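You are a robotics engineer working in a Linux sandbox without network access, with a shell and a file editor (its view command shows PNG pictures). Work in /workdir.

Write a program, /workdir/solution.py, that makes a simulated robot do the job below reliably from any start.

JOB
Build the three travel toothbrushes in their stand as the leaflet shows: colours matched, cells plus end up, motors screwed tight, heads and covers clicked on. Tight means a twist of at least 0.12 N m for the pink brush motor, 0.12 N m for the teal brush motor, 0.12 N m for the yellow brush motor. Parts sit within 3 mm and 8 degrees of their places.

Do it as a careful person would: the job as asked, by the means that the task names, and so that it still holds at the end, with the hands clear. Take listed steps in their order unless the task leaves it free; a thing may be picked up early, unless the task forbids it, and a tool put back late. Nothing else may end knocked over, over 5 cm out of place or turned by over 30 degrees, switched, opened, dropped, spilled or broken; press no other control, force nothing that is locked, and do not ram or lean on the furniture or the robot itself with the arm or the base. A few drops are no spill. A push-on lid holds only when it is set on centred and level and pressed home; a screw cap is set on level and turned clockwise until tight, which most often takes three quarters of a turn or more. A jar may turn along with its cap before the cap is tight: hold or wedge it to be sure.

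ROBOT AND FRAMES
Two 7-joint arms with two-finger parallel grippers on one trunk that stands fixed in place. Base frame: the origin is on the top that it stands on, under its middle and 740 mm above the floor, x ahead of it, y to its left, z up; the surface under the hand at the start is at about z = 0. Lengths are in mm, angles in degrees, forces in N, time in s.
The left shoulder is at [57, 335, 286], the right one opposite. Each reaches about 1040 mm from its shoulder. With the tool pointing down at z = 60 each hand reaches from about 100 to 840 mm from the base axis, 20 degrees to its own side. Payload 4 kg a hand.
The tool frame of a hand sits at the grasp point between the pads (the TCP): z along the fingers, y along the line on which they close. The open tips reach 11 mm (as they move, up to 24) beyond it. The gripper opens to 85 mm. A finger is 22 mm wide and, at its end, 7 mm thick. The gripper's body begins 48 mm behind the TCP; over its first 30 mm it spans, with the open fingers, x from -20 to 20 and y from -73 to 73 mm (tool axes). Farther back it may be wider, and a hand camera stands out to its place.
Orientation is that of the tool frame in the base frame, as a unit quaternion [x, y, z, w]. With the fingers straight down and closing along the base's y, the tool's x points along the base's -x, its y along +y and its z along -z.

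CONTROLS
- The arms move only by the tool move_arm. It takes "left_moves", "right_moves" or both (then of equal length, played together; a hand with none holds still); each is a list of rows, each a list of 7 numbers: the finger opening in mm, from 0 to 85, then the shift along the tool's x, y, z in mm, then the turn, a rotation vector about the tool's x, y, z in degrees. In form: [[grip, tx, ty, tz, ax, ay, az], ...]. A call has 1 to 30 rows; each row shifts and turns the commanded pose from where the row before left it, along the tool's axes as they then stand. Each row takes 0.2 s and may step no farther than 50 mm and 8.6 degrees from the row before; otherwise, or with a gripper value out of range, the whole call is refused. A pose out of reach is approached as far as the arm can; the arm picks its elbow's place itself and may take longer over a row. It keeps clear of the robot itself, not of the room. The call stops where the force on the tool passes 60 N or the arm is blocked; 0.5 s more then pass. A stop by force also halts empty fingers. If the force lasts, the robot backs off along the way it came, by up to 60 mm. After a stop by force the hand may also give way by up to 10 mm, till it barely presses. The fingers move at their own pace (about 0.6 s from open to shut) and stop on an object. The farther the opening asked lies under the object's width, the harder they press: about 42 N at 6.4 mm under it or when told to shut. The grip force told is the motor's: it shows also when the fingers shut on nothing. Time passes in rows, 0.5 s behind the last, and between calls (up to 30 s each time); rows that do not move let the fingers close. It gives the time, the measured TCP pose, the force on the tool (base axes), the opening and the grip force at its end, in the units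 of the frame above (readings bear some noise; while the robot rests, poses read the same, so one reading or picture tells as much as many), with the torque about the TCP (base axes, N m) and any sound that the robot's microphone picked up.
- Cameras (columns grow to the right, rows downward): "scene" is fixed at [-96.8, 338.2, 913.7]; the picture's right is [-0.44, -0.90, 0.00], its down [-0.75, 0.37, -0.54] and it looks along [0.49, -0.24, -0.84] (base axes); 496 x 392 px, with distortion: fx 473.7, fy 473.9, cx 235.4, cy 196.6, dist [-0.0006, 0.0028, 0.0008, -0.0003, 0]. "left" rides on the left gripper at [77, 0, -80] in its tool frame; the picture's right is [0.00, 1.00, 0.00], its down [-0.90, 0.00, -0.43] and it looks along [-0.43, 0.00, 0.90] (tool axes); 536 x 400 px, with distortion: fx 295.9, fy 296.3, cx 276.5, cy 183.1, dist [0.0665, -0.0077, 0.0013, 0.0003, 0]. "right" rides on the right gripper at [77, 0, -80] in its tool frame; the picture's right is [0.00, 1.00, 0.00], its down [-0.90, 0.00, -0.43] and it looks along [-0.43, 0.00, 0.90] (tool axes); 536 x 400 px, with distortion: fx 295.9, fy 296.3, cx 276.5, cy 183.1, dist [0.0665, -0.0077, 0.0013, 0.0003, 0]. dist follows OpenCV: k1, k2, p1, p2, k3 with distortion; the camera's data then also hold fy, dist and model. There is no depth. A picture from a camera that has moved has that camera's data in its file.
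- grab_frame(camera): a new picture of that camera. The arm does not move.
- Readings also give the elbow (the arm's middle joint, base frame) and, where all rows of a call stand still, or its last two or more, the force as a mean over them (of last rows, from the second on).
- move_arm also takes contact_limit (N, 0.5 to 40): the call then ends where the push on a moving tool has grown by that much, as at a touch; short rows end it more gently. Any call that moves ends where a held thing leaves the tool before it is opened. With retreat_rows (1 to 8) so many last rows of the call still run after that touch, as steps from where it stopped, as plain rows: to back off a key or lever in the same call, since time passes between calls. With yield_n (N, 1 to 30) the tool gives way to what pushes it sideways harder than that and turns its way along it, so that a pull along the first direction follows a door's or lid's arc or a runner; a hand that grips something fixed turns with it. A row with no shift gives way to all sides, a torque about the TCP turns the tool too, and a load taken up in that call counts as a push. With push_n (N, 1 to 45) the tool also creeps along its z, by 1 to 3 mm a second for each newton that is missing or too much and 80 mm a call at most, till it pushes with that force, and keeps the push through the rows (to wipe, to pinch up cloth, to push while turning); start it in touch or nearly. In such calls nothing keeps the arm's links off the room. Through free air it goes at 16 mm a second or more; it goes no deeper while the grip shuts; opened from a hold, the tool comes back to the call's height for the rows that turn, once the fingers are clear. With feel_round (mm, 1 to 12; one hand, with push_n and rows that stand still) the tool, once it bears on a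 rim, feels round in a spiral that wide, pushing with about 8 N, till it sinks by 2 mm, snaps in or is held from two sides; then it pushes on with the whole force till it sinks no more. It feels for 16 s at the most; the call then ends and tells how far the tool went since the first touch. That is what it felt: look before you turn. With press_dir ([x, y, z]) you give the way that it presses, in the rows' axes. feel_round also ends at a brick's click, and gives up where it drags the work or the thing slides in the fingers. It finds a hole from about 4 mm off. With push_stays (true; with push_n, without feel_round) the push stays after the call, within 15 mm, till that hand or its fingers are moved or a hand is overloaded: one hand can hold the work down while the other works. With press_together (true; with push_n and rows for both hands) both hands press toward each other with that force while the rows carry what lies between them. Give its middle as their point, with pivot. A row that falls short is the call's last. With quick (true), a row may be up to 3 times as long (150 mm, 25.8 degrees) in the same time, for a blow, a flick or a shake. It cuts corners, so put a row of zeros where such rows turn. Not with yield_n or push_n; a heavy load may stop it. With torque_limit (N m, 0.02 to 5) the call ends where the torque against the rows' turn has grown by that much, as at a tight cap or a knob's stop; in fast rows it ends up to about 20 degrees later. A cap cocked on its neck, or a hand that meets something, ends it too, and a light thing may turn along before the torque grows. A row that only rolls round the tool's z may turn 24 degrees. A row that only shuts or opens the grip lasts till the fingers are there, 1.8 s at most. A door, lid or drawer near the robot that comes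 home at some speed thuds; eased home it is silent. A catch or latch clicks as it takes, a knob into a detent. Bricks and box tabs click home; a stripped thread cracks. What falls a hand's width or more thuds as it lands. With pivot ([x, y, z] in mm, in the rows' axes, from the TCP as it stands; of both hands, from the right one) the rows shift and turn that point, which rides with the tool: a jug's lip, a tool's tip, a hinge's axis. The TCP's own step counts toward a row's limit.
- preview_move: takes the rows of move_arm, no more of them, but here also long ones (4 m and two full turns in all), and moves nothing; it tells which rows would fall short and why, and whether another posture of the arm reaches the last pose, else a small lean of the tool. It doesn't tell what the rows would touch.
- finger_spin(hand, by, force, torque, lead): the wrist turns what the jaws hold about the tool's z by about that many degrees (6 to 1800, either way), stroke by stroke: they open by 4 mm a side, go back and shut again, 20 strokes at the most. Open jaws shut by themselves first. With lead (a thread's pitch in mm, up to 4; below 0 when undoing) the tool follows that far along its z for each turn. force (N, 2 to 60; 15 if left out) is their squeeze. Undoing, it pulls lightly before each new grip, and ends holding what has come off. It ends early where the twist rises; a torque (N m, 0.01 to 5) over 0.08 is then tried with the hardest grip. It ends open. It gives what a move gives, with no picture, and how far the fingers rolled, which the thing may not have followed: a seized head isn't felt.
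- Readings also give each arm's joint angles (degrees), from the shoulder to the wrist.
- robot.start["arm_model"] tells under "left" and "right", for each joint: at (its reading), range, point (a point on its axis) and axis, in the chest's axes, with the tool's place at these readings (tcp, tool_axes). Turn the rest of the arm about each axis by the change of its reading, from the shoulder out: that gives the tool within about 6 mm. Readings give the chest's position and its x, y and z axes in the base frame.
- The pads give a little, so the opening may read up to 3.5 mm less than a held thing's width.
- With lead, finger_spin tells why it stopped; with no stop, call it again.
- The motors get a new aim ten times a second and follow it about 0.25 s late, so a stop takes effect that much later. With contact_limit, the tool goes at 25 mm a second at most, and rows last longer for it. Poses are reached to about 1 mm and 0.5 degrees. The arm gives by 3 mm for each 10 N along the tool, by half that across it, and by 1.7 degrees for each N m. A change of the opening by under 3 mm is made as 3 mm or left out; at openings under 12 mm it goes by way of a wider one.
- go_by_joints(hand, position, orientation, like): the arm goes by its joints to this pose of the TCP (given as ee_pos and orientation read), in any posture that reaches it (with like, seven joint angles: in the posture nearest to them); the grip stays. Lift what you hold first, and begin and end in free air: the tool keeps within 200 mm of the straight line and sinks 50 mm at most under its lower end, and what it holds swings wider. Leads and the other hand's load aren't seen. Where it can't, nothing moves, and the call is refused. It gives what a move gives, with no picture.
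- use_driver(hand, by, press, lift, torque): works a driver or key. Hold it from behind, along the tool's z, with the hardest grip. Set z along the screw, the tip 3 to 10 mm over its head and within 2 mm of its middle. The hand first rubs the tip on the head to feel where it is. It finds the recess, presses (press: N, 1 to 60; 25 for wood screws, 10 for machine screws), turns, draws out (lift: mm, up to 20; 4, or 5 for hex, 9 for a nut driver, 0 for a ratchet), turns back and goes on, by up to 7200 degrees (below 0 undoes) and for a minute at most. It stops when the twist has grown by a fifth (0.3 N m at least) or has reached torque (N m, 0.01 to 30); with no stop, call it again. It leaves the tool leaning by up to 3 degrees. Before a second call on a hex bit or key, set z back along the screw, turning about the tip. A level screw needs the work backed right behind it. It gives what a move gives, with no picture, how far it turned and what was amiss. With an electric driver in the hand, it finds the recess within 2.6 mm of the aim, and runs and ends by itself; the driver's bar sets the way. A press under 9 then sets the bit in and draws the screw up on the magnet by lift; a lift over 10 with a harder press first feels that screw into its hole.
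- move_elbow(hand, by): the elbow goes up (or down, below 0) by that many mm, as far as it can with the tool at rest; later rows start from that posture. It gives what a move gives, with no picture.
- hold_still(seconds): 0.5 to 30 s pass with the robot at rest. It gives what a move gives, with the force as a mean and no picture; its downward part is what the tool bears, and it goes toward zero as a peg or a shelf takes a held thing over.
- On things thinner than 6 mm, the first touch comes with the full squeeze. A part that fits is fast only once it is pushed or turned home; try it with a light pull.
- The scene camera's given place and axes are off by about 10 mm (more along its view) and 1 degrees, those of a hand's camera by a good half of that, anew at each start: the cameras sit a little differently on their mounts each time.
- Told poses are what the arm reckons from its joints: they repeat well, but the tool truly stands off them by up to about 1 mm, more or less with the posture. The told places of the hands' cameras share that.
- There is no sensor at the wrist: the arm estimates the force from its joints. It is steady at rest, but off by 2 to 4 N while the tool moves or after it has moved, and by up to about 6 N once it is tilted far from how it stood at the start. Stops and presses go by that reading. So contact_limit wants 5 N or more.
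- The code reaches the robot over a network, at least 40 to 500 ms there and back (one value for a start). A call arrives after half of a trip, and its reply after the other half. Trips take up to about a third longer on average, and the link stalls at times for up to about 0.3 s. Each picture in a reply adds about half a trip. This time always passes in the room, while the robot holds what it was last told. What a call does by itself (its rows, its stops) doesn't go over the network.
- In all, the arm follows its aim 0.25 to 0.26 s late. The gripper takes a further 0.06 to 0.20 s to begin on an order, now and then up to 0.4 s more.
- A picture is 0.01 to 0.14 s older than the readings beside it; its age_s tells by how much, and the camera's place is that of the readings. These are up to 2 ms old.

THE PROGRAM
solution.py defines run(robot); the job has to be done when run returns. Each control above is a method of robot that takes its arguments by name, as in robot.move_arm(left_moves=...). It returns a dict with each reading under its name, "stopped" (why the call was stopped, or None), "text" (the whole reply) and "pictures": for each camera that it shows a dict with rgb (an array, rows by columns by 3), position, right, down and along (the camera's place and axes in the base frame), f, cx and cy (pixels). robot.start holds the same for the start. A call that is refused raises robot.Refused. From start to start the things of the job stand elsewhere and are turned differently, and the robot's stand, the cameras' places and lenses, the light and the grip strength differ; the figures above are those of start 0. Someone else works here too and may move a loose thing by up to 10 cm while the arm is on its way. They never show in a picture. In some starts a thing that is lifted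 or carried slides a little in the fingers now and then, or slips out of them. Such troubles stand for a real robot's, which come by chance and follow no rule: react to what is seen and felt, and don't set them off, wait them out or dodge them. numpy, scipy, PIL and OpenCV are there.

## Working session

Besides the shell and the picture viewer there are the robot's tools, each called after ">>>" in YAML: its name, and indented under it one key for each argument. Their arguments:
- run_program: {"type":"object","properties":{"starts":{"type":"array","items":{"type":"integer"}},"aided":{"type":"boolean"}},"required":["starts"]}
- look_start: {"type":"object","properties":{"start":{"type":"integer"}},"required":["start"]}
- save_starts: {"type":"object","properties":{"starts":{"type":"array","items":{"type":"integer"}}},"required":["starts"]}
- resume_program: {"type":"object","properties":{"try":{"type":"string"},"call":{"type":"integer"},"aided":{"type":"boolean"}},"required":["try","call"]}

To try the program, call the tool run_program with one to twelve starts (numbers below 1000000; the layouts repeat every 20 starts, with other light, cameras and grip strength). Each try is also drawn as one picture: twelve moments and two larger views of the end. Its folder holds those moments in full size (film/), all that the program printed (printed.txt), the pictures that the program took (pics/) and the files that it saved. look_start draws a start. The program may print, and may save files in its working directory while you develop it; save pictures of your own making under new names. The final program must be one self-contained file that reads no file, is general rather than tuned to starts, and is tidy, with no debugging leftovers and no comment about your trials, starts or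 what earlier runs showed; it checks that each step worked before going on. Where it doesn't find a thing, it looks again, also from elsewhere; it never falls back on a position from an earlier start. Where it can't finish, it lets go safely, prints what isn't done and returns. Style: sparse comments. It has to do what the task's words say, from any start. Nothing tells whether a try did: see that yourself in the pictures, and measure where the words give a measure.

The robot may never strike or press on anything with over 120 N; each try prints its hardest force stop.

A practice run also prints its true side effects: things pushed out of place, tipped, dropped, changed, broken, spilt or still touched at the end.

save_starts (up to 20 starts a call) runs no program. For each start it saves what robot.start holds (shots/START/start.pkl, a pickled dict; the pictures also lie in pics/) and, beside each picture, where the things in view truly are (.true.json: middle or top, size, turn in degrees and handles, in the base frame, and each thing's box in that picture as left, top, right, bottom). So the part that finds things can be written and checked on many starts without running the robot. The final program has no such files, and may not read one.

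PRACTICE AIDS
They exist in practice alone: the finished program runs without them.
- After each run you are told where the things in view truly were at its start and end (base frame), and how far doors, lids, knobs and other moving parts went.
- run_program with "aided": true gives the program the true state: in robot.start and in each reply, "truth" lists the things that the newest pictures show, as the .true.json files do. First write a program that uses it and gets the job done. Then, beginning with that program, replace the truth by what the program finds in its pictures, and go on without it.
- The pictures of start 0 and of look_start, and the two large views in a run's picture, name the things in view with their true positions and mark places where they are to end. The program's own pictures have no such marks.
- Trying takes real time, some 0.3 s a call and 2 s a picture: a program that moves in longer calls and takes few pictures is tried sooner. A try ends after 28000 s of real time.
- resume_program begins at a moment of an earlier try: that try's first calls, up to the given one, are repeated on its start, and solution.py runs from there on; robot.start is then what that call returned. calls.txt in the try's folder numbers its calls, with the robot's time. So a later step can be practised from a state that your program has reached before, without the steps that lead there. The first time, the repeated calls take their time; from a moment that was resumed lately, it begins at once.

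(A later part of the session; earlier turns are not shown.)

```bash
cd /workdir && cat src/g_arm.py; grep -n "class Brush" -A110 src/f_find.py
```

```text
# ---------------------------------------------------------------- the room and the arms in it

class Room:
    """All that is known to stand around the robot; the hands travel above headroom, which is high at first."""

    def __init__(self):
        self.fixtures = mast()
        self.walls = []
        self.headroom = 310.0
        self.stand = self.busy = None
        self.boards, self.loose, self.brushes, self.arms = [], [], [], []

    def floor(self, points):
        z = np.zeros(len(points))
        for board in self.boards:
            z[board.under(points)] = Board.top
        z[self.stand.under(points)] = DECK
        return z

    def put_stand(self, stand):
        self.stand = stand
        for brush in self.brushes:
            brush.base, brush.axis = at(stand.socket(brush.colour), 0), UP

    def tall(self, arm, skip=()):
        """Spheres round what may stand in the way of an arm or its view: all but the stand and the boards.

        The busy arm counts as parked, as it will be when the other one moves.
        """
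        others = [other.spheres(PARKED if other is self.busy else None) for other in self.arms if other is not arm]
        parts = [part.spheres() for part in self.loose + self.brushes if part not in skip]
        return np.vstack([self.fixtures] + others + parts)

    def spheres(self, arm, skip=()):
        pegs = [rod(at(peg, 8), at(peg, 15), 10.5) for board in self.boards for peg in board.pegs
                if all(norm((peg - part.base)[:2]) > 12 for part in skip)]
        flat = [thing.spheres() for thing in self.boards + [self.stand] if thing]
        return np.vstack([self.tall(arm, skip), arm.column] + pegs + flat)


class Arm:
    """One arm: its readings, the pose that it was last told, and ways to move it safely."""

    def __init__(self, robot, side, room, readings):
        self.robot, self.side, self.room, self.readings = robot, side, room, readings
        self.chain = Chain(robot.start, side)
        self.column = rod(at(self.chain.shoulder, 0), self.chain.shoulder, LINK)
        self.mount = np.zeros(6)
        self.load, self.sighted = None, None
        self.snapped, self.balks = False, 0
        self.grip = min(85.0, self.width)
        self.aim = self.p, self.R

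    p = property(lambda self: np.array(self.readings[self.side + "_ee_pos"]))
    R = property(lambda self: Rotation.from_quat(self.readings[self.side + "_orientation"]).as_matrix())
    q = property(lambda self: np.array(self.readings[self.side + "_joint angles"]))
    width = property(lambda self: self.readings[self.side + "_grip_width"])
    force = property(lambda self: np.array(self.readings[self.side + "_contact_force"]))
    moment = property(lambda self: np.array(self.readings[self.side + "_moment"]))  # dev

    def spheres(self, q=None):
        q = np.array([self.q if q is None else q])
        _, _, p, R = self.chain.forward(q)
        hand = p + np.array([(0, 0, 0), (0, 30, -60), (0, -30, -60), (50, 0, -90), (45, 0, -140)]) @ R[0].T
        return np.vstack([self.column, balls(link_points(self.chain, q), LINK), balls(hand, 58.0)])

    def note(self, reply, may_stop=False):
        self.readings.update(reply)
        self.snapped |= "snap" in reply["text"]
        short = "out of reach" in reply["text"]
        if reply["stopped"] or short:
            self.aim = self.p, self.R
        if self.load is not None and "left the tool" in reply["text"]:
            self.load = None
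            raise Trouble("the part slipped out of the fingers")
        if reply["stopped"] and not may_stop:
            raise Balk(f"the {self.side} arm was stopped: {reply['stopped']}")
        if short:
            raise Balk(f"the {self.side} arm fell short")
        return bool(reply["stopped"])

    # ---- short moves

    def play(self, steps, **limits):
        """Runs steps (shift, turn) in the tool's axes; tells whether one of the limits ended them."""
        for k in range(0, len(steps), 30):
            rows = [[float(self.grip)] + [float(v) for v in step] for step in steps[k:k + 30]]
            reply = self.robot.move_arm(**{self.side + "_moves": rows}, **limits)
            for row in rows:
                p, R = self.aim
                self.aim = p + R @ row[1:4], R @ Rotation.from_rotvec(row[4:], degrees=True).as_matrix()
            if self.note(reply, may_stop=bool(limits)):
                return True
        return False

    def slide(self, p, R=None, step=16.0, rest=2, **limits):
        p0, R0 = self.aim
        swing = Rotation.from_matrix(R0.T @ (R0 if R is None else R)).as_rotvec(degrees=True)
        n = int(max(norm(p - p0) / step, norm(swing) / 7)) + 1
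        steps = [np.r_[(p - p0) @ R0 @ turn(swing, norm(swing) * k / n), swing] / n for k in range(n)]
        return self.play(steps + [np.zeros(6)] * rest, **limits)

    def jaws(self, width):
        if width != self.grip:
            self.grip = width
            self.play([np.zeros(6)] * 2)

    def pose_for(self, point, axis):
        """The pose next to the aim in which the load's lower end is at a point, along an axis."""
        R = self.aim[1]
        now = R @ self.load.axis
        R = turn(np.cross(now, axis), angle(now, axis)) @ R
        return point - R @ self.load.base, R

    def settle(self, point, tip=np.zeros(3)):
        """Takes out what is left between a point of the tool and its place."""
        for _ in range(3):
            miss = point - self.p - self.R @ tip
            if norm(miss) > 6:
                raise Trouble(f"the {self.side} hand doesn't get to its place")
            if norm(miss[:2]) < 0.3 and abs(miss[2]) < 0.8:
                break
            self.slide(self.aim[0] + 0.85 * miss, rest=1)

    def feel(self, p, step=5.0, limit=7):
        """Goes straight to a point; tells whether something held it up. A short push tells a touch from noise."""
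        while self.slide(p, step=step, rest=1, contact_limit=limit):
            here, left = self.p, p - self.aim[0]
            if norm(left) < 1.5:
                break
            push = min(3.0, norm(left))
            self.slide(self.aim[0] + push * unit(left), step=2)
            note('   felt', r1(here), r1(self.p - here), r1(self.force))  # dev
            if (self.p - here) @ unit(left) < 0.6 * push:
                return True
        return False

    def ease(self):
        """Takes the push off what the hand bears on."""
        self.slide(self.p + 0.5 * UP, step=3, rest=1)

    def rise(self):
        """Straight up, until the hand and its load are above the things near it."""
        heights = np.arange(0, 250, 10.0)
        p, R = self.aim
        gap, low = self.hand_gaps(p + np.outer(heights, UP), np.tile(R, (len(heights), 1, 1)))
        free = np.minimum(gap, low - self.room.headroom)
        if free[0] < 6:
            self.slide(p + heights[np.minimum(free, 12).argmax()] * UP, step=18, rest=0)

    # ---- clearances and postures

    def hand_gaps(self, p, R, width=None, skip=(), most=40.0):
        """With a width, the gaps of the bare hand opened that far; else of the hand as it is."""
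        return hand_gaps(p, R, width or self.width, None if width else self.load,
                         self.room.spheres(self, skip), self.room.walls, most)

    def link_gaps(self, q):
        points = link_points(self.chain, q)
        spheres = self.room.tall(self)
        spheres = spheres[spheres[:, 2] + spheres[:, 3] > points[..., 2].min() - LINK - 40]
        gaps = [(cdist(points[:, k], spheres[:, :3]) - spheres[:, 3]).min(1) - 8 for k in range(points.shape[1])]
        gaps += [offset - (points @ normal).max(1) for normal, offset in self.room.walls]
        return np.min(gaps + [points[..., 2].min(1) - 30], 0) - LINK

    def shifted(self, q, shift):
        """The postures that these become when the tool goes straight by a shift, and whether it can."""
        _, _, p, R = self.chain.forward(q)
        for share in np.linspace(0, 1, int(np.max(norm(shift)) / 50) + 2)[1:]:
            q, good = self.chain.follow(q, p + share * shift, R, rounds=2)
        return q, good & (self.chain.slack(q) > 3) & (q[:, 5] > 8)

    def can_roll(self, q, roll, **hand):
        """Whether there is room in these postures to roll the tool by an angle."""
        _, _, p, R = self.chain.forward(q)
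        free = np.ones(len(q), bool)
        for _ in range(roll // 15):
            R = R @ turn(UP, 15)
            q, good = self.chain.follow(q, p, R, rounds=2)
            free &= good & (self.chain.slack(q) > 15) & (self.link_gaps(q) > 10)
            free &= self.hand_gaps(p, R, most=5.0, **hand)[0] > 2
        return free

    def options(self, p, R, cost, near, hover=0.0, least=0.0, pull=0.006, **hand):
        """Safe postures for these poses, best first, as (cost, posture, pose's number).

        The postures are those at hover above the poses, from where the hand can come straight down.
        """
        hover = np.broadcast_to(hover, len(p))
        gap, live = np.full(len(p), 14.0), np.arange(len(p))
        for share in (0, 0.15, 0.35, 0.65, 1) if hover.any() else (0,):
            here, low = self.hand_gaps(p[live] + np.outer(share * hover[live], UP), R[live], most=14.0, **hand)
            gap[live] = np.minimum(gap[live], here)
            live = live[(gap[live] > 0) & (low > least)]
            if not len(live):
                return []
        q, k = self.chain.postures(p[live], R[live], np.arange(-75, 76, 15.0))
        good = (self.chain.slack(q) > 5) & (q[:, 5] > 12)
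        q, k = q[good], live[k[good]]
        if not len(q):
            return []
        tight = np.minimum(q - self.chain.low, self.chain.high - q)
        cost = (cost[k] + 3 * (1 - gap[k] / 14) ** 2 + pull * norm(q - near) + (ramp(tight, 20, 0) ** 2).sum(1)
                + ramp(q[:, 5], 35, 10) + ramp(q[:, 1], 5, -25) + (q[:, 2] / 90) ** 2)
        found = []
        for chunk in np.array_split(np.argsort(cost), len(q) // 250 + 1):
            above, good = self.shifted(q[chunk], np.outer(hover[k[chunk]], UP))
            links = np.minimum(self.link_gaps(q[chunk]), self.link_gaps(above))
            total = cost[chunk] + 2 * ramp(links, 45, 0) ** 2
            found += [(total[n], above[n], k[chunk[n]]) for n in np.nonzero(good & (links > 0))[0]]
            if len(found) > 200:
                break
        return sorted(found, key=lambda option: option[0])

    # ---- long moves

    def route(self, goal):
        """Postures to go by, straight in the joints, that keep the arm and its load clear; if any are found."""
        def gaps(q):
            gap, low = self.hand_gaps(*self.chain.forward(q)[2:], most=30.0)
            return np.min([gap, low - self.room.headroom, self.link_gaps(q) + 15], 0)

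        start, legs = self.q, {}
        need = min(4.0, *gaps(np.array([start, goal]))) - 1.5

        def cost(stops):
            total = 0.0
            for a, b in zip(stops, stops[1:]):
                key = a.tobytes() + b.tobytes()
                if key not in legs:
                    gap = gaps(np.linspace(a, b, int(norm(b - a) / 2.5) + 2))
                    legs[key] = np.inf if gap.min() < need else 15 + norm(b - a) + 25 * (ramp(gap, 30, 0) ** 2).sum()
                total += legs[key]
                if total == np.inf:
                    break
            return total

        def raised(q):
            above, good = self.shifted(np.tile(q, (3, 1)), np.outer([50, 130, 260], UP))
            return [[]] + [[a] for a in above[good]]

        ways = [[start, goal]]
        if cost(ways[0]) > 45 + norm(goal - start):
            ends = list(itertools.product(raised(start), raised(goal)))
            ways = [[start] + a + b + [goal] for a, b in ends]
            rng = np.random.default_rng(0)
            while min(map(cost, ways)) == np.inf and len(ways) < 150:
                a, b = ends[rng.integers(len(ends))]
                via = (start + goal) / 2 + rng.uniform() * (PARKED - (start + goal) / 2) * [1, 1, 1, 1, 1, 1, 0]
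                via = np.clip(via + rng.normal(0, 12, 7), self.chain.low + 8, self.chain.high - 8)
                ways.append([start] + a + [via] + b + [goal])
        best = min(ways, key=cost)
        return best[1:] if cost(best) < np.inf else []

    def leg(self, q, splits=3):
        _, _, path, tools = self.chain.forward(np.linspace(self.q, q, 16))
        stray = norm(path - np.linspace(path[0], path[-1], 16)).max()
        if not splits or (stray < 140 and path[:, 2].min() > min(path[0, 2], path[-1, 2]) - 30):
            try:
                reply = self.robot.go_by_joints(hand=self.side, position=path[-1].tolist(), like=q.tolist(),
                                                orientation=Rotation.from_matrix(tools[-1]).as_quat().tolist())
                self.aim = path[-1], tools[-1]
                self.note(reply)
                return
            except self.robot.Refused as refusal:
                if not splits:
                    raise Balk(f"the {self.side} arm can't go there: {refusal}")
        self.leg((self.q + q) / 2, splits - 1)
        self.leg(q, splits - 1)

    def travel(self, *goals):
        """Goes to the first of these postures to which there is a clear way."""
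        if abs(self.q - goals[0]).max() < 0.5:
            return
        self.rise()
        way = []
        for _ in range(4):
            if goals and not way:
                way = self.route(goals[0])
                goals = [q for q in goals if norm(q - goals[0]) > 30]
        if not way:
            raise Balk(f"the {self.side} arm finds no clear way")
        for q in way:
            self.leg(q)

    def park(self):
        if abs(self.q - PARKED).max() > 12:
            self.travel(PARKED)

    # ---- looking

    def look(self, skip=(), at_load=False):
        """A picture, with what hides the parts in skip (or the load) marked in it."""
        view = View(self.robot.grab_frame(camera=self.side)["pictures"][self.side], self.mount)
        view.arm = self
        view.hulls = list(self.p + finger_corners(self.width) @ self.R.T)
        if self.load is not None and not at_load:
            held = self.load.moved(self.p, self.R)
            view.hulls += [np.vstack([circle(held.base, held.axis, h, max(r0, r1) + 1, 12)[0] for h in (h0, h1)])
                           for h0, r0, h1, r1, _ in held.shape.cones]
        if at_load:
            return view
        view.robot = np.vstack([self.column] + [arm.spheres() for arm in self.room.arms if arm is not self])
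        return view.block(self.room.tall(self, skip), view.hulls)

    def look_from(self, postures, skip=()):
        self.travel(*postures)
        self.play([np.zeros(6)] * 2)
        return self.look(skip)

    def sight_load(self, swings=(0,), drops=(0,)):
        """The load's best fit to a new picture, tried as if it had swung and dropped in the fingers by so much."""
        view, load, fits = self.look(at_load=True), self.load, []
        lever = ((load.middle - 14 * UP) @ load.axis) * load.axis
        for swing, drop in itertools.product(swings, drops):
            R = turn((0, 1, 0), swing)
            shift = R @ (lever - drop * load.axis) - lever
            held = load.moved(load.middle + shift - R @ load.middle, R).moved(self.p, self.R)
            fit = Fit([view], held.shape, held.colour, held.base, held.axis, (3, 0.3, 3, 0.3, 5, 0.3), frame=self.R)
            fit.moved[:5] += np.r_[shift, 0, swing]
            fits.append((fit.match - 0.12 * bool(swing or drop), fit))
        return max(fits, key=lambda entry: entry[0])[1]

    def check_load(self, adjust):
        """Looks whether the load still sits in the fingers where it is thought to, or as it looked when taken.

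        A small difference may be the picture's fault, and is taken over only with adjust.
        """
        fit, before = self.sight_load(range(-18, 19, 6), (0, 6)), self.sighted
        sight = unit(self.load.middle - CAMERA)

        def amount(slid):
            return max(norm(np.cross(slid[:3], sight)) / 3, norm(slid[:3]) / 9, abs(slid[4]) / 8)

        slid = min(fit.moved, fit.moved - before.moved, key=amount)
        note('   load', r1(slid), 'amount', r1(amount(slid), 2), 'match', round(before.match, 2), round(fit.match, 2), fit.count, 'width', self.width)  # dev
        askew = amount(slid) > 1 or fit.match < 0.4 * before.match
        if askew or adjust:
            middle = self.load.middle + slid[:3]
            self.load.axis = turn((0, 1, 0), slid[4]) @ self.load.axis
            self.load.base = middle - self.load.shape.middle * self.load.axis
        if askew:
            raise Trouble(f"the {self.load.name} has slid in the fingers")

    def viewpoints(self, target, skip, near, ranges=(175, 240), slant=28.0, size=16.0):
        """Safe postures from which a point is in clear view, best first, with the line of sight of each."""
        rays = unit([(-0.25, 0, 1), (-0.25, 0.42, 1), (-0.25, -0.42, 1)])
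        if self.load is not None:
            held = self.load.spheres()
            clear = (norm(np.cross(held[:, None, :3] - CAMERA, rays)) - held[:, 3:]).min(0)
            rays = rays[clear >= min(size, clear.max()) - 1]
        else:
            rays = rays[:1]
        frames = np.array([hand_frame(yaw, lean) for yaw in range(0, 360, 15) for lean in (-15, 0, 15, 30, 45)])
        f, r, d = lattice(range(len(frames)), range(len(rays)), ranges).astype(int).T
        R = frames[f]
        sight = np.einsum("nkl,nl->nk", R, rays[r])
        eye = target - d[:, None] * sight
        tall = self.room.tall(self, skip)
        tall = tall[norm(tall[:, :3] - target) < max(ranges) + 60]
        offset = tall[:, :3] - target
        along = np.clip(-sight @ offset.T, 0, d[:, None])
        miss = np.sqrt(np.maximum((offset ** 2).sum(1) + along * (along + 2 * sight @ offset.T), 0)) - tall[:, 3]
        cost = (4 * ramp(miss.min(1, initial=99), size, -4) + ((np.degrees(np.arccos(-sight[:, 2])) - slant) / 22) ** 2
                + (d - ranges[0]) / 90)
        found = self.options(eye - R @ CAMERA, R, cost, near, least=self.room.headroom + 8)
        return [(c, q, sight[k]) for c, q, k in found]

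    def inspect(self, target, skip, near=None, **how):
        """Two pictures of a point from different sides, the last from close to the posture near."""
        found = self.viewpoints(target, skip, self.q if near is None else near, **how)
        if not found:
            raise Balk(f"the {self.side} hand gets no view of the place")
        _, q, sight = found[0]
        aside = sorted(found, key=lambda o: o[0] + 0.004 * norm(o[1] - q) + 5 * ramp(angle(o[2], sight), 42, 10))
        order = (found, aside) if near is None else (aside, found)
        return [self.look_from([option[1] for option in options], skip) for options in order]
236:class Brush(Part):
237-    """What stands in one socket so far: its axis, and how high the lower end of each part sits."""
238-
239-    def __init__(self, colour, socket):
240-        self.kind, self.colour, self.name = "brush", colour, f"{colour} brush"
241-        self.base, self.axis, self.heights = at(socket, 0), UP, {}
242-
243-    shape = property(lambda self: Shape(self.cones(self.heights)))
244-    top = property(lambda self: self.point(max(self.shape.length, DECK)))
245-
246-    def point(self, height):
247-        return self.base + height * self.axis
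248-
249-    def cones(self, heights):
250-        return [(max(z + h0, DECK), r0, z + h1, r1, cue) for kind, z in heights.items()
251-                for h0, r0, h1, r1, cue in SHAPES[kind].cones if kind != "cell" or z + h1 > 63]
252-
253-    def measure(self, views, doubt=None):
254-        """Takes the brush's place and lean from these views; a part in doubt may or may not be on it."""
255-        maybe = self.cones({doubt: HOLDS[doubt].seat} if doubt else {})
256-        sure = {kind: z for kind, z in self.heights.items() if kind != doubt}
257-        shape = Shape([], [(DECK,) + rim[1:] for rim in SHAPES["socket"].rims])
258-        if sure or doubt:
259-            bore = [(sure["handle"] + 58, 7.7, "dark", 1)] if sure and "motor" not in sure else []
260-            shape = Shape([COLLAR] + self.cones(sure), bore, [c[:4] + (None,) for c in maybe if c[4] != "clear"])
261-        lean = 1.2 * bool(sure)
262-        fit = Fit(views, shape, self.colour, self.base, unit(self.axis + UP), (4, 4, 0.5, lean, lean, 0),
263-                  reach=10, pivot=max(DECK, 1.6 * shape.middle))
264-        note('   measure', self.name, r1(fit.base + self.top[2] * fit.axis), r1(np.degrees(fit.axis[:2])), round(fit.match, 2), fit.count)  # dev
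265-        self.fit = fit  # dev
266-        if fit.match < 0.45 or fit.count < 30 or angle(fit.axis, UP) > 5:
267-            return False
268-        self.base, self.axis = fit.base - fit.base[2] * fit.axis, fit.axis
269-        return True
270-
271-    def gauge(self, views, kind):
272-        """How high these views show a part to sit, or None if it isn't there."""
273-        z = HOLDS[kind].seat
274-        if kind == "cell":
275-            levels = np.arange(67, 110, 2.0)
276-            green = levels[agreed(views, "green", self.point(levels[:, None])) > 0.6]
277-            spots = circle(self.base, self.axis, 58, 3, 12)[0]
278-            shine = [view.read(view.hsv[2] * (1 - view.hsv[1]), view.project(spots)).mean() for view in views]
279-            note('   cell', r1(shine, 2), len(green))  # dev
280-            self.fit = shine, len(green)  # dev
281-            return green.max() - 48 if len(green) > 2 else z if np.mean(shine) > 0.2 else None
282-        rest = {other: height for other, height in self.heights.items() if other != kind}
283-        shape = Shape(self.cones({kind: z}), others=[COLLAR] + self.cones(rest))
284-        fit = Fit(views, shape, self.colour, self.base, self.axis, (1.5, 1.5, 4, 1.2, 1.2, 0), pivot=z)
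285-        note('   gauge', kind, round(z + fit.moved[2], 1), round(fit.match, 2), fit.count)  # dev
286-        self.fit = fit  # dev
287-        return z + fit.moved[2] if fit.match > (0.7 if kind == "ring" else 0.5) and fit.moved[2] > -4.5 else None
288-
289-
290-def probes(shape, colour):
291-    """Points from a part's middle that must show a colour (to some degree), and points that must not."""
292-    if shape is SHAPES["ring"]:
293-        def around(r):
294-            return circle(np.zeros(3), UP, 0, r, 12)[0]
295-        return [("dark", 0.7, around(12))], ("dark", np.vstack([around(5), around(18)]))
296-    inside, names = [], set()
297-    for h0, _, h1, _, cue in shape.cones:
298-        if cue and h1 - h0 > 5:
299-            name = colour if cue in ("own", "clear") else cue
300-            names.add(name)
301-            heights = np.arange(h0 + 3, h1 - 1, 5) - shape.middle
302-            inside.append((name, 0.4 if cue == "clear" else 0.8, lattice([0], [0], heights)))
303-    beside = [circle(np.zeros(3), UP, h * shape.middle, shape.radius + 6, 4)[0] for h in (-0.6, 0, 0.6)]
304-    ends = np.tile(lattice([0], [0], [-shape.middle - 8, shape.middle + 8]), (3, 1))
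305-    return inside, (" ".join(names), np.vstack(beside + [ends]))
306-
307-
308-def propose(views, kind, colour, seeds, share):
309-    """Yields likely poses of a part that stands or lies on these points, best first."""
310-    shape = SHAPES[kind]
311-    axes = [UP] if kind == "ring" else [UP, -UP] + list(heading(np.arange(0, 360, 15.0)))
312-    frames = np.array([np.vstack([across(a), a]) for a in axes])
313-    rest = [shape.middle] if kind == "ring" else [shape.middle, shape.length - shape.middle] + [shape.radius] * 24
314-    inside, (names, outside) = probes(shape, colour)
315-    likely = []
316-    for chunk in (seeds[k:k + 600] for k in range(0, len(seeds), 600)):
317-        middles = chunk[:, None] + np.outer(rest, UP)
318-        shown = [ramp(agreed(views, name, middles[:, :, None] + points @ frames, share), 0, full)
319-                 for name, full, points in inside]
320-        score = np.concatenate(shown, 2).mean(2)
321-        if kind == "cell":
322-            score *= ramp(shown[-1].mean(2), 0, 0.35)
323-        i, j = np.nonzero(score > 0.45)
324-        if len(i):
325-            spill = agreed(views, names, middles[i, j, None] + outside @ frames[j]).mean(1)
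326-            likely.append((middles[i, j], j, score[i, j] - spill))
327-    if not likely:
328-        return
329-    middles, j, score = map(np.concatenate, zip(*likely))
330-    while score.max() > 0.35:
331-        k = score.argmax()
332-        yield Part(kind, colour, middles[k] - shape.middle * axes[j[k]], axes[j[k]], score[k])
333-        score[(norm(middles - middles[k]) < 18) & ((j < 2) == (j[k] < 2))] = 0
334-
335-
336-def seeds_for(views, kind, colour, grid, share):
337-    """The points of a square grid on the table at which a part of this look may rest."""
338-    if kind != "ring":
339-        return grid[agreed(views, colour or "dark green", grid + 6 * UP, share) > 0.2]
340-    ring = np.uint8(abs(norm(lattice(*[np.arange(-15, 16, 3)] * 2)) - 12) < 1.6).reshape(11, 11)
341-    seeds = []
342-    for level, allowed in ((grid, True), (grid + 9 * UP, grid[:, 2] == Board.top)):
343-        dark = agreed(views, "dark", level + 2 * UP, share).reshape(round(len(grid) ** 0.5), -1)
344-        seeds.append(level[(cv2.filter2D(dark, -1, ring / ring.sum()).ravel() > 0.15) & allowed])
345-    return np.vstack(seeds)
346-
```

```bash
cd /workdir && ls runs | tail -30; cat dev/lg.sh dev/build.sh dev/final.sh; cat dev/hooks.py; cat dev/off.py dev/load.py
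```

```text
029_start125
030_start114
030_start116
030_start117
030_start118
030_start121
030_start122
030_start126
030_start128
030_start135
031_start121
032_start200
032_start201
032_start202
032_start203
032_start204
032_start205
032_start206
032_start207
032_start208
033_start203
034_start105
034_start125
034_start16
034_start18
034_start201
034_start202
034_start203
034_start204
034_start205
#!/bin/bash
# lg.sh run start [grep -v pattern]
cut -c1-${W:-190} /workdir/runs/$1_start$2/log.txt | grep -v -E "${3:-XXXX}"
#!/bin/bash
# usage: build.sh "args of dev_run"
cd /workdir; (cat src/[a-z]*.py dev/hooks.py; echo "def run(robot): dev_run(robot, $1)") > solution.py; python3 -m py_compile solution.py
#!/bin/bash
cd /workdir; cat src/[a-z]*.py | grep -v '# dev$' > solution.py; python3 -m py_compile solution.py
python3 - <<'PY'
import ast,collections,re
src=open('/workdir/solution.py').read(); t=ast.parse(src)
print(len(src.splitlines()),'lines; long:',[(i+1,len(l)) for i,l in enumerate(src.splitlines()) if len(l)>120])
loads=collections.Counter([n.id for n in ast.walk(t) if isinstance(n,ast.Name) and isinstance(n.ctx,ast.Load)]+[n.attr for n in ast.walk(t) if isinstance(n,ast.Attribute) and isinstance(n.ctx,ast.Load)])
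defs={n.name for n in ast.walk(t) if isinstance(n,(ast.FunctionDef,ast.ClassDef))}|{n.attr for n in ast.walk(t) if isinstance(n,ast.Attribute) and isinstance(n.ctx,ast.Store)}|{x.id for n in t.body if isinstance(n,ast.Assign) for x in ast.walk(n) if isinstance(x,ast.Name) and isinstance(x.ctx,ast.Store)}
print('unused:',sorted(d for d in defs if not loads[d] and not d.startswith('__')))
import builtins
glob={n.name for n in t.body if isinstance(n,(ast.FunctionDef,ast.ClassDef))}|{x.id for n in t.body if isinstance(n,ast.Assign) for x in ast.walk(n) if isinstance(x,ast.Name) and isinstance(x.ctx,ast.Store)}|{(a.asname or a.name) for n in t.body if isinstance(n,(ast.Import,ast.ImportFrom)) for a in n.names}|set(dir(builtins))
tops=[n for n in t.body if isinstance(n,ast.FunctionDef)]+[m for n in t.body if isinstance(n,ast.ClassDef) for m in n.body if isinstance(m,ast.FunctionDef)]
for f in tops:
    st={n.id for n in ast.walk(f) if isinstance(n,ast.Name) and isinstance(n.ctx,ast.Store)}|{a.arg for a in ast.walk(f) if isinstance(a,ast.arg)}|{n.name for n in ast.walk(f) if isinstance(n,(ast.FunctionDef,ast.ExceptHandler)) and n is not f and n.name}
    ld={n.id for n in ast.walk(f) if isinstance(n,ast.Name) and isinstance(n.ctx,ast.Load)}
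    if st-ld-{'_','self'}: print('  unused local',f.name,st-ld-{'_','self'})
    if ld-st-glob: print('  UNDEFINED',f.name,ld-st-glob)
PY


import pickle, time, traceback, os, sys
def r1(v, k=1): return np.round(np.asarray(v, float), k).tolist()
STATE = {}
LOG = open('log.txt', 'w')
def note(*a): print(f"[{STATE.get('t', 0):.0f}|{time.process_time():.0f}|{STATE['spy'].n if 'spy' in STATE else 0}]", *a, file=LOG, flush=True)
_print = print
def print(*a, **k):
    if 'file' not in k: note('!!', *a)
    _print(*a, **k)
class Spy:
    def __init__(s, robot): s.r = robot; s.start = robot.start; s.Refused = robot.Refused; s.n = 0; s.pics = []; STATE['spy'] = s; s.last = robot.start; s.truth = None; s.k = 0; s.moves = open('moves.pks', 'wb')
    def __getattr__(s, name):
        def call(**kw):
            try: o = getattr(s.r, name)(**kw)
            except s.Refused as e: note('REFUSED', name, str(e)[:150]); raise
            s.n += 1
            if name == 'grab_frame':
                job = STATE.get('job'); arm = [a for a in job.arms if a.side == kw['camera']][0]; f = sys._getframe(2); stack = []
                while f and len(stack) < 4: stack.append(f.f_code.co_name); f = f.f_back
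                p = dict(o['pictures'][kw['camera']], side=kw['camera'], truth=o.get('truth'), n=s.n, mount=arm.mount, stack=stack, step=STATE.get('step'),
                         load=arm.load and (arm.load.kind, arm.load.colour, arm.load.base.copy(), arm.load.axis.copy()),
                         brushes=[(b.colour, b.base.copy(), b.axis.copy(), dict(b.heights)) for b in job.room.brushes],
                         loose=[(b.kind, b.colour, b.base.copy(), b.axis.copy()) for b in job.room.loose],
                         read={k: v for k, v in s.last.items() if k not in ('text', 'truth', 'pictures', 'arm_model')})
                p['rgb'] = cv2.imencode('.png', p['rgb'])[1]; out = open(f'shots{s.k // 80:02d}.pks', 'ab'); pickle.dump(p, out); out.close(); s.k += 1; s.truth = o.get('truth')
            else:
                keep = lambda r: {k: v for k, v in r.items() if k.startswith(('left_', 'right_', 'stopped')) or k == 't'}
                pickle.dump((s.n, name, kw, keep(s.last), keep(o), STATE.get('step')), s.moves); s.moves.flush()
                s.last = o; STATE['t'] = o['t']
                extra = [x[:130] for x in o['text'].split('\n') if not x.startswith(('left_', 'right_', 'chest', 't:', 'left joints', 'right joints', 'stops so', 'hardest')) and 'as much as was asked' not in x and 'amount asked' not in x]
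                if extra: note('call', name, extra)
            return o
        return call
def _truth(self, load, brush):
    T = STATE['spy'].truth
    if not T: return
    if load is not None:
        held = load.moved(self.arm.p, self.arm.R); c = held.base + held.shape.length / 2 * held.axis
        t = min((t for t in T if load.kind in t['name']), key=lambda t: norm(c - t['centre']), default=None)
        if t: note('   TRUE load off (tool)', r1((t['centre'] - c) @ self.arm.R), 'tilt', t['tilt'], 'vs', r1(angle(held.axis, UP)))
    ts = [t for t in T if norm((t['centre'] - brush.base)[:2]) < 20 and 'stand' not in t['name']]
    note('   TRUE', [(t['name'].split()[-1], r1((t['centre'] - brush.point(t['centre'][2]))[:2]), t['foot_top_z'][0], t['tilt'], t['yaw']) for t in ts])
Job.truth = _truth
def _checkpoint(self):
    r = self.room; n = STATE['spy'].n + STATE.get('n0', 0)
    pickle.dump(dict(model=STATE['spy'].start['arm_model'], fixtures=r.fixtures, walls=r.walls, headroom=r.headroom, stand=(r.stand.middle, r.stand.yaw, r.stand.order),
                     boards=[(b.middle, bearing(b.R[:, 0])) for b in r.boards], loose=[(b.kind, b.colour, b.base, b.axis) for b in r.loose],
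                     brushes=[(b.colour, b.base, b.axis, dict(b.heights)) for b in r.brushes], mounts=[a.mount for a in self.arms], arm=self.arms.index(self.arm), surveys=self.surveys),
                open(f'state_{n}.pkl', 'wb'))
    note('checkpoint', n)
Job.checkpoint = _checkpoint
def restore(robot, path):
    S = pickle.load(open(path, 'rb')); robot.start.setdefault('arm_model', S['model'])
    job = Job(robot); r = job.room
    r.fixtures, r.walls, r.headroom, r.stand = S['fixtures'], S['walls'], S['headroom'], Stand(*S['stand'])
    r.boards = [Board(*b) for b in S['boards']]; r.loose = [Part(*b) for b in S['loose']]
    for c, base, axis, h in S['brushes']:
        b = Brush(c, base); b.base, b.axis, b.heights = base, axis, h; r.brushes.append(b)
    for a, m in zip(job.arms, S['mounts']): a.mount = m
    r.busy, job.surveys = job.arms[S['arm']], S['surveys']; STATE['n0'] = int(path.split('_')[-1][:-4])
    return job
def dev_run(robot, state=None, until=None):
    spy = Spy(robot)
    job = STATE['job'] = restore(spy, state) if state else Job(spy)
    try:
        if not state: job.prepare(); job.checkpoint()
        for kind in STEPS:
            if kind == until: break
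            for brush in job.room.brushes:
                if kind not in brush.heights:
                    note('==', kind, brush.name); STATE['step'] = (kind, brush.colour)
                    job.build(kind, brush); job.checkpoint()
        print('DONE')
    except Exception: print(traceback.format_exc()[-700:])
    job.withdraw()
    import resource; note('memory', resource.getrusage(resource.RUSAGE_SELF).ru_maxrss // 1024)
exec(open('/workdir/dev/load.py').read())
src=open('/workdir/dev/hooks.py').read()
STATE={}
exec(src[src.index('def restore'):src.index('def dev_run')])
class Fake:
    class Refused(Exception): pass
    def __init__(s,st): s.start=st
def job_at(run,s,n,parked=True):
    st=dict(start(s%20)); st.pop('arm_model'); job=restore(Fake(st),glob.glob(f'/workdir/runs/{run}_start{s}/state_{n}.pkl')[0])
    for a in job.arms:
        _,_,p,R=a.chain.forward(PARKED[None]); r=a.readings
        r[a.side+'_joint angles']=PARKED.copy(); r[a.side+'_ee_pos']=p[0]; r[a.side+'_orientation']=Rotation.from_matrix(R[0]).as_quat(); a.aim=p[0],R[0]
    return job
def moves(run,s):
    out=[]
    with open(glob.glob(f'/workdir/runs/{run}_start{s}/moves.pks')[0],'rb') as f:
        while True:
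            try: out.append(pickle.load(f))
            except Exception: break
    return out
def pose_at(job,run,s,n):
    m=[m for m in moves(run,s) if m[0]<=n][-1]; job.arms[0].readings.update(m[4])
    for a in job.arms: a.aim=a.p,a.R; a.grip=a.width
exec(open('/workdir/dev/common.py').read())
def note(*a): pass
def shots(run,s):
    out=[]
    for f in [open(n,'rb') for n in sorted(glob.glob(f'/workdir/runs/{run}_start{s}/shots*.pks'))]:
        while True:
            try: p=pickle.load(f)
            except Exception: break
            out.append(p)
    return out
def view(p,mount=None,load=False):
    q=dict(p,rgb=cv2.imdecode(p['rgb'],1)); v=View(q,p['mount'] if mount is None else mount); s=v.side=p['side']; r=p['read']
    v.p=np.array(r[s+'_ee_pos']); v.Rt=Rotation.from_quat(r[s+'_orientation']).as_matrix(); v.width=r[s+'_grip_width']
    v.hulls=list(v.p+finger_corners(v.width)@v.Rt.T)
    return v.block(np.zeros((0,4)),v.hulls)
def bgr(p): return cv2.imdecode(p['rgb'],1)[:,:,::-1].copy()
```

```bash
cd /workdir && grep -h "insert cover" runs/03[04]_*/log.txt runs/02[6-9]_*/log.txt 2>/dev/null | sed 's/.*insert cover//' | awk '{print $4}' | sort -n | tr '\n' ' '; echo; grep -n "== cover" runs/034_start18/log.txt runs/034_start202/log.txt; cat src/c_fit.py | sed -n 1,75p
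```

```text
92.0 92.3 92.5 92.6 92.7 92.8 92.8 92.8 92.8 92.8 93.0 93.0 93.0 93.0 93.0 93.0 93.0 93.0 93.0 93.1 93.1 93.1 93.1 93.1 93.1 93.2 93.2 93.2 93.2 93.2 93.2 93.2 93.3 93.3 93.3 93.3 93.3 93.4 93.4 93.4 93.4 93.4 93.4 93.4 93.4 93.4 93.5 93.5 93.5 93.5 93.5 93.5 93.5 93.5 93.5 93.5 93.5 93.5 93.5 93.5 93.6 93.6 93.6 93.6 93.6 93.6 93.6 93.6 93.6 93.6 93.6 93.7 93.7 93.7 93.7 93.7 93.8 93.8 93.8 93.8 93.8 93.8 93.8 93.8 93.9 93.9 93.9 93.9 93.9 93.9 93.9 94.0 94.0 94.0 94.0 94.1 94.1 94.1 94.1 94.1 94.1 94.2 94.3 94.4 94.6 94.6 94.7 94.8 94.9 96.0 96.2 97.3 98.8 99.4 99.5 100.1 100.3 167.4 167.5 167.8 167.8 168.6 168.8 169.1 169.2 
runs/034_start18/log.txt:342:[1822|119|1022] == cover teal brush
runs/034_start18/log.txt:362:[1917|122|1082] == cover yellow brush
runs/034_start18/log.txt:382:[2022|126|1147] == cover pink brush
runs/034_start202/log.txt:514:[2600|132|1473] == cover teal brush


# ---------------------------------------------------------------- fitting round parts to pictures

class Shape:
    """A round part as a stack of cones (height, radius, height, radius, cue).

    The cue "own" is the part's colour, "clear" its see-through version, None anything else.
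    Rims are further circles to be seen (height, radius, cue, 1 if the cue lies inside or else -1).
    Cones in others belong to the parts around it, which hide it or stand behind it.
    """

    def __init__(self, cones, rims=(), others=()):
        self.cones, self.rims, self.others = cones, rims, list(others)
        self.length = max((c[2] for c in cones), default=0)
        self.radius = max((max(c[1], c[3]) for c in cones if c[4]), default=0)
        self.middle = max((c[2] for c in cones if c[4]), default=0) / 2


SHAPES = {
    "socket": Shape([], [(0, 19.0, "own", 1), (0, 13.85, "own", -1)]),
    "handle": Shape([(0, 11.8, 44, 12.5, "own"), (44, 10.3, 58, 10.3, "own")], [(58, 7.7, "dark", 1)]),
    "cell": Shape([(0, 6.9, 34, 6.9, "dark"), (34, 6.9, 49, 6.9, "green"), (49, 6.9, 50, 6.9, None)]),
    "ring": Shape([(0.6, 13.4, 3.4, 13.4, "dark")], [(2.5, 10.0, "dark", -1)]),
    "motor": Shape([(0, 12.7, 41, 12.7, "own"), (41, 10.1, 49, 10.1, None), (49, 2, 63, 2, None)]),
    "head": Shape([(0, 5.7, 15, 5.8, "own"), (15, 5.8, 38, 3.0, "own"), (38, 3.0, 46, 3.0, None),
                   (46, 8.0, 68, 8.0, None)]),
    "cover": Shape([(0, 12.8, 9, 12.8, "own"), (9, 12.6, 81, 12.6, "clear"), (81, 12.8, 84, 12.8, "own")]),
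}


def circle(base, axis, height, radius, count):
    """Points round an axis, and the outward direction at each."""
    u, v = across(axis)
    a = np.linspace(0, 2 * np.pi, count, endpoint=False)[:, None]
    radial = np.cos(a) * u + np.sin(a) * v
    return base + height * axis + radius * radial, radial


def pierced(eye, points, base, axis, cone):
    """Where the line of sight through each point runs through the cone: in front of it, behind it."""
    h0, r0, h1, r1 = cone[:4]
    d = points - eye
    o = eye - base
    oh, dh = o @ axis, d @ axis
    dh = np.where(abs(dh) < 1e-6, 1e-6, dh)
    op, dp = o - oh * axis, d - dh[:, None] * axis
    ta, tb = (h0 - oh) / dh, (h1 - oh) / dh
    t = np.clip(-(dp @ op) / ((dp * dp).sum(1) + 1e-9), np.minimum(ta, tb), np.maximum(ta, tb))
    radius = r0 + (r1 - r0) * (oh + t * dh - h0) / (h1 - h0)
    hit = norm(op + t[:, None] * dp) < radius + 0.3
    return hit & (t <= 1), hit & (t > 1)


def outline(view, shape, base, axis, spacing=1.5):
    """The pieces of a part's outline: points, their pixels, the normals in the picture, and the cue."""
    pieces = []

    def add(points, along, outward, cue, owner):
        for k, cone in enumerate(shape.cones + shape.others):
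            if k != owner and cone[4] != "clear" and len(points):
                front, behind = pierced(view.eye, points, base, axis, cone)
                keep = ~(front | (behind & (cone[4] in (cue, "green"))))
                points, along, outward = points[keep], along[keep], outward[keep]
        if len(points):
            p = view.project(points)
            t = unit(view.project(points + 0.1 * along) - p)
            n = np.stack([t[:, 1], -t[:, 0]], 1)
            n *= np.sign((n * (view.project(points + 0.1 * outward) - p)).sum(1))[:, None]
            pieces.append((points, p, n, cue))

    o = view.eye - base
    flat = o - (o @ axis) * axis
    for k, (h0, r0, h1, r1, cue) in enumerate(shape.cones):
        if cue in (None, "clear"):
```

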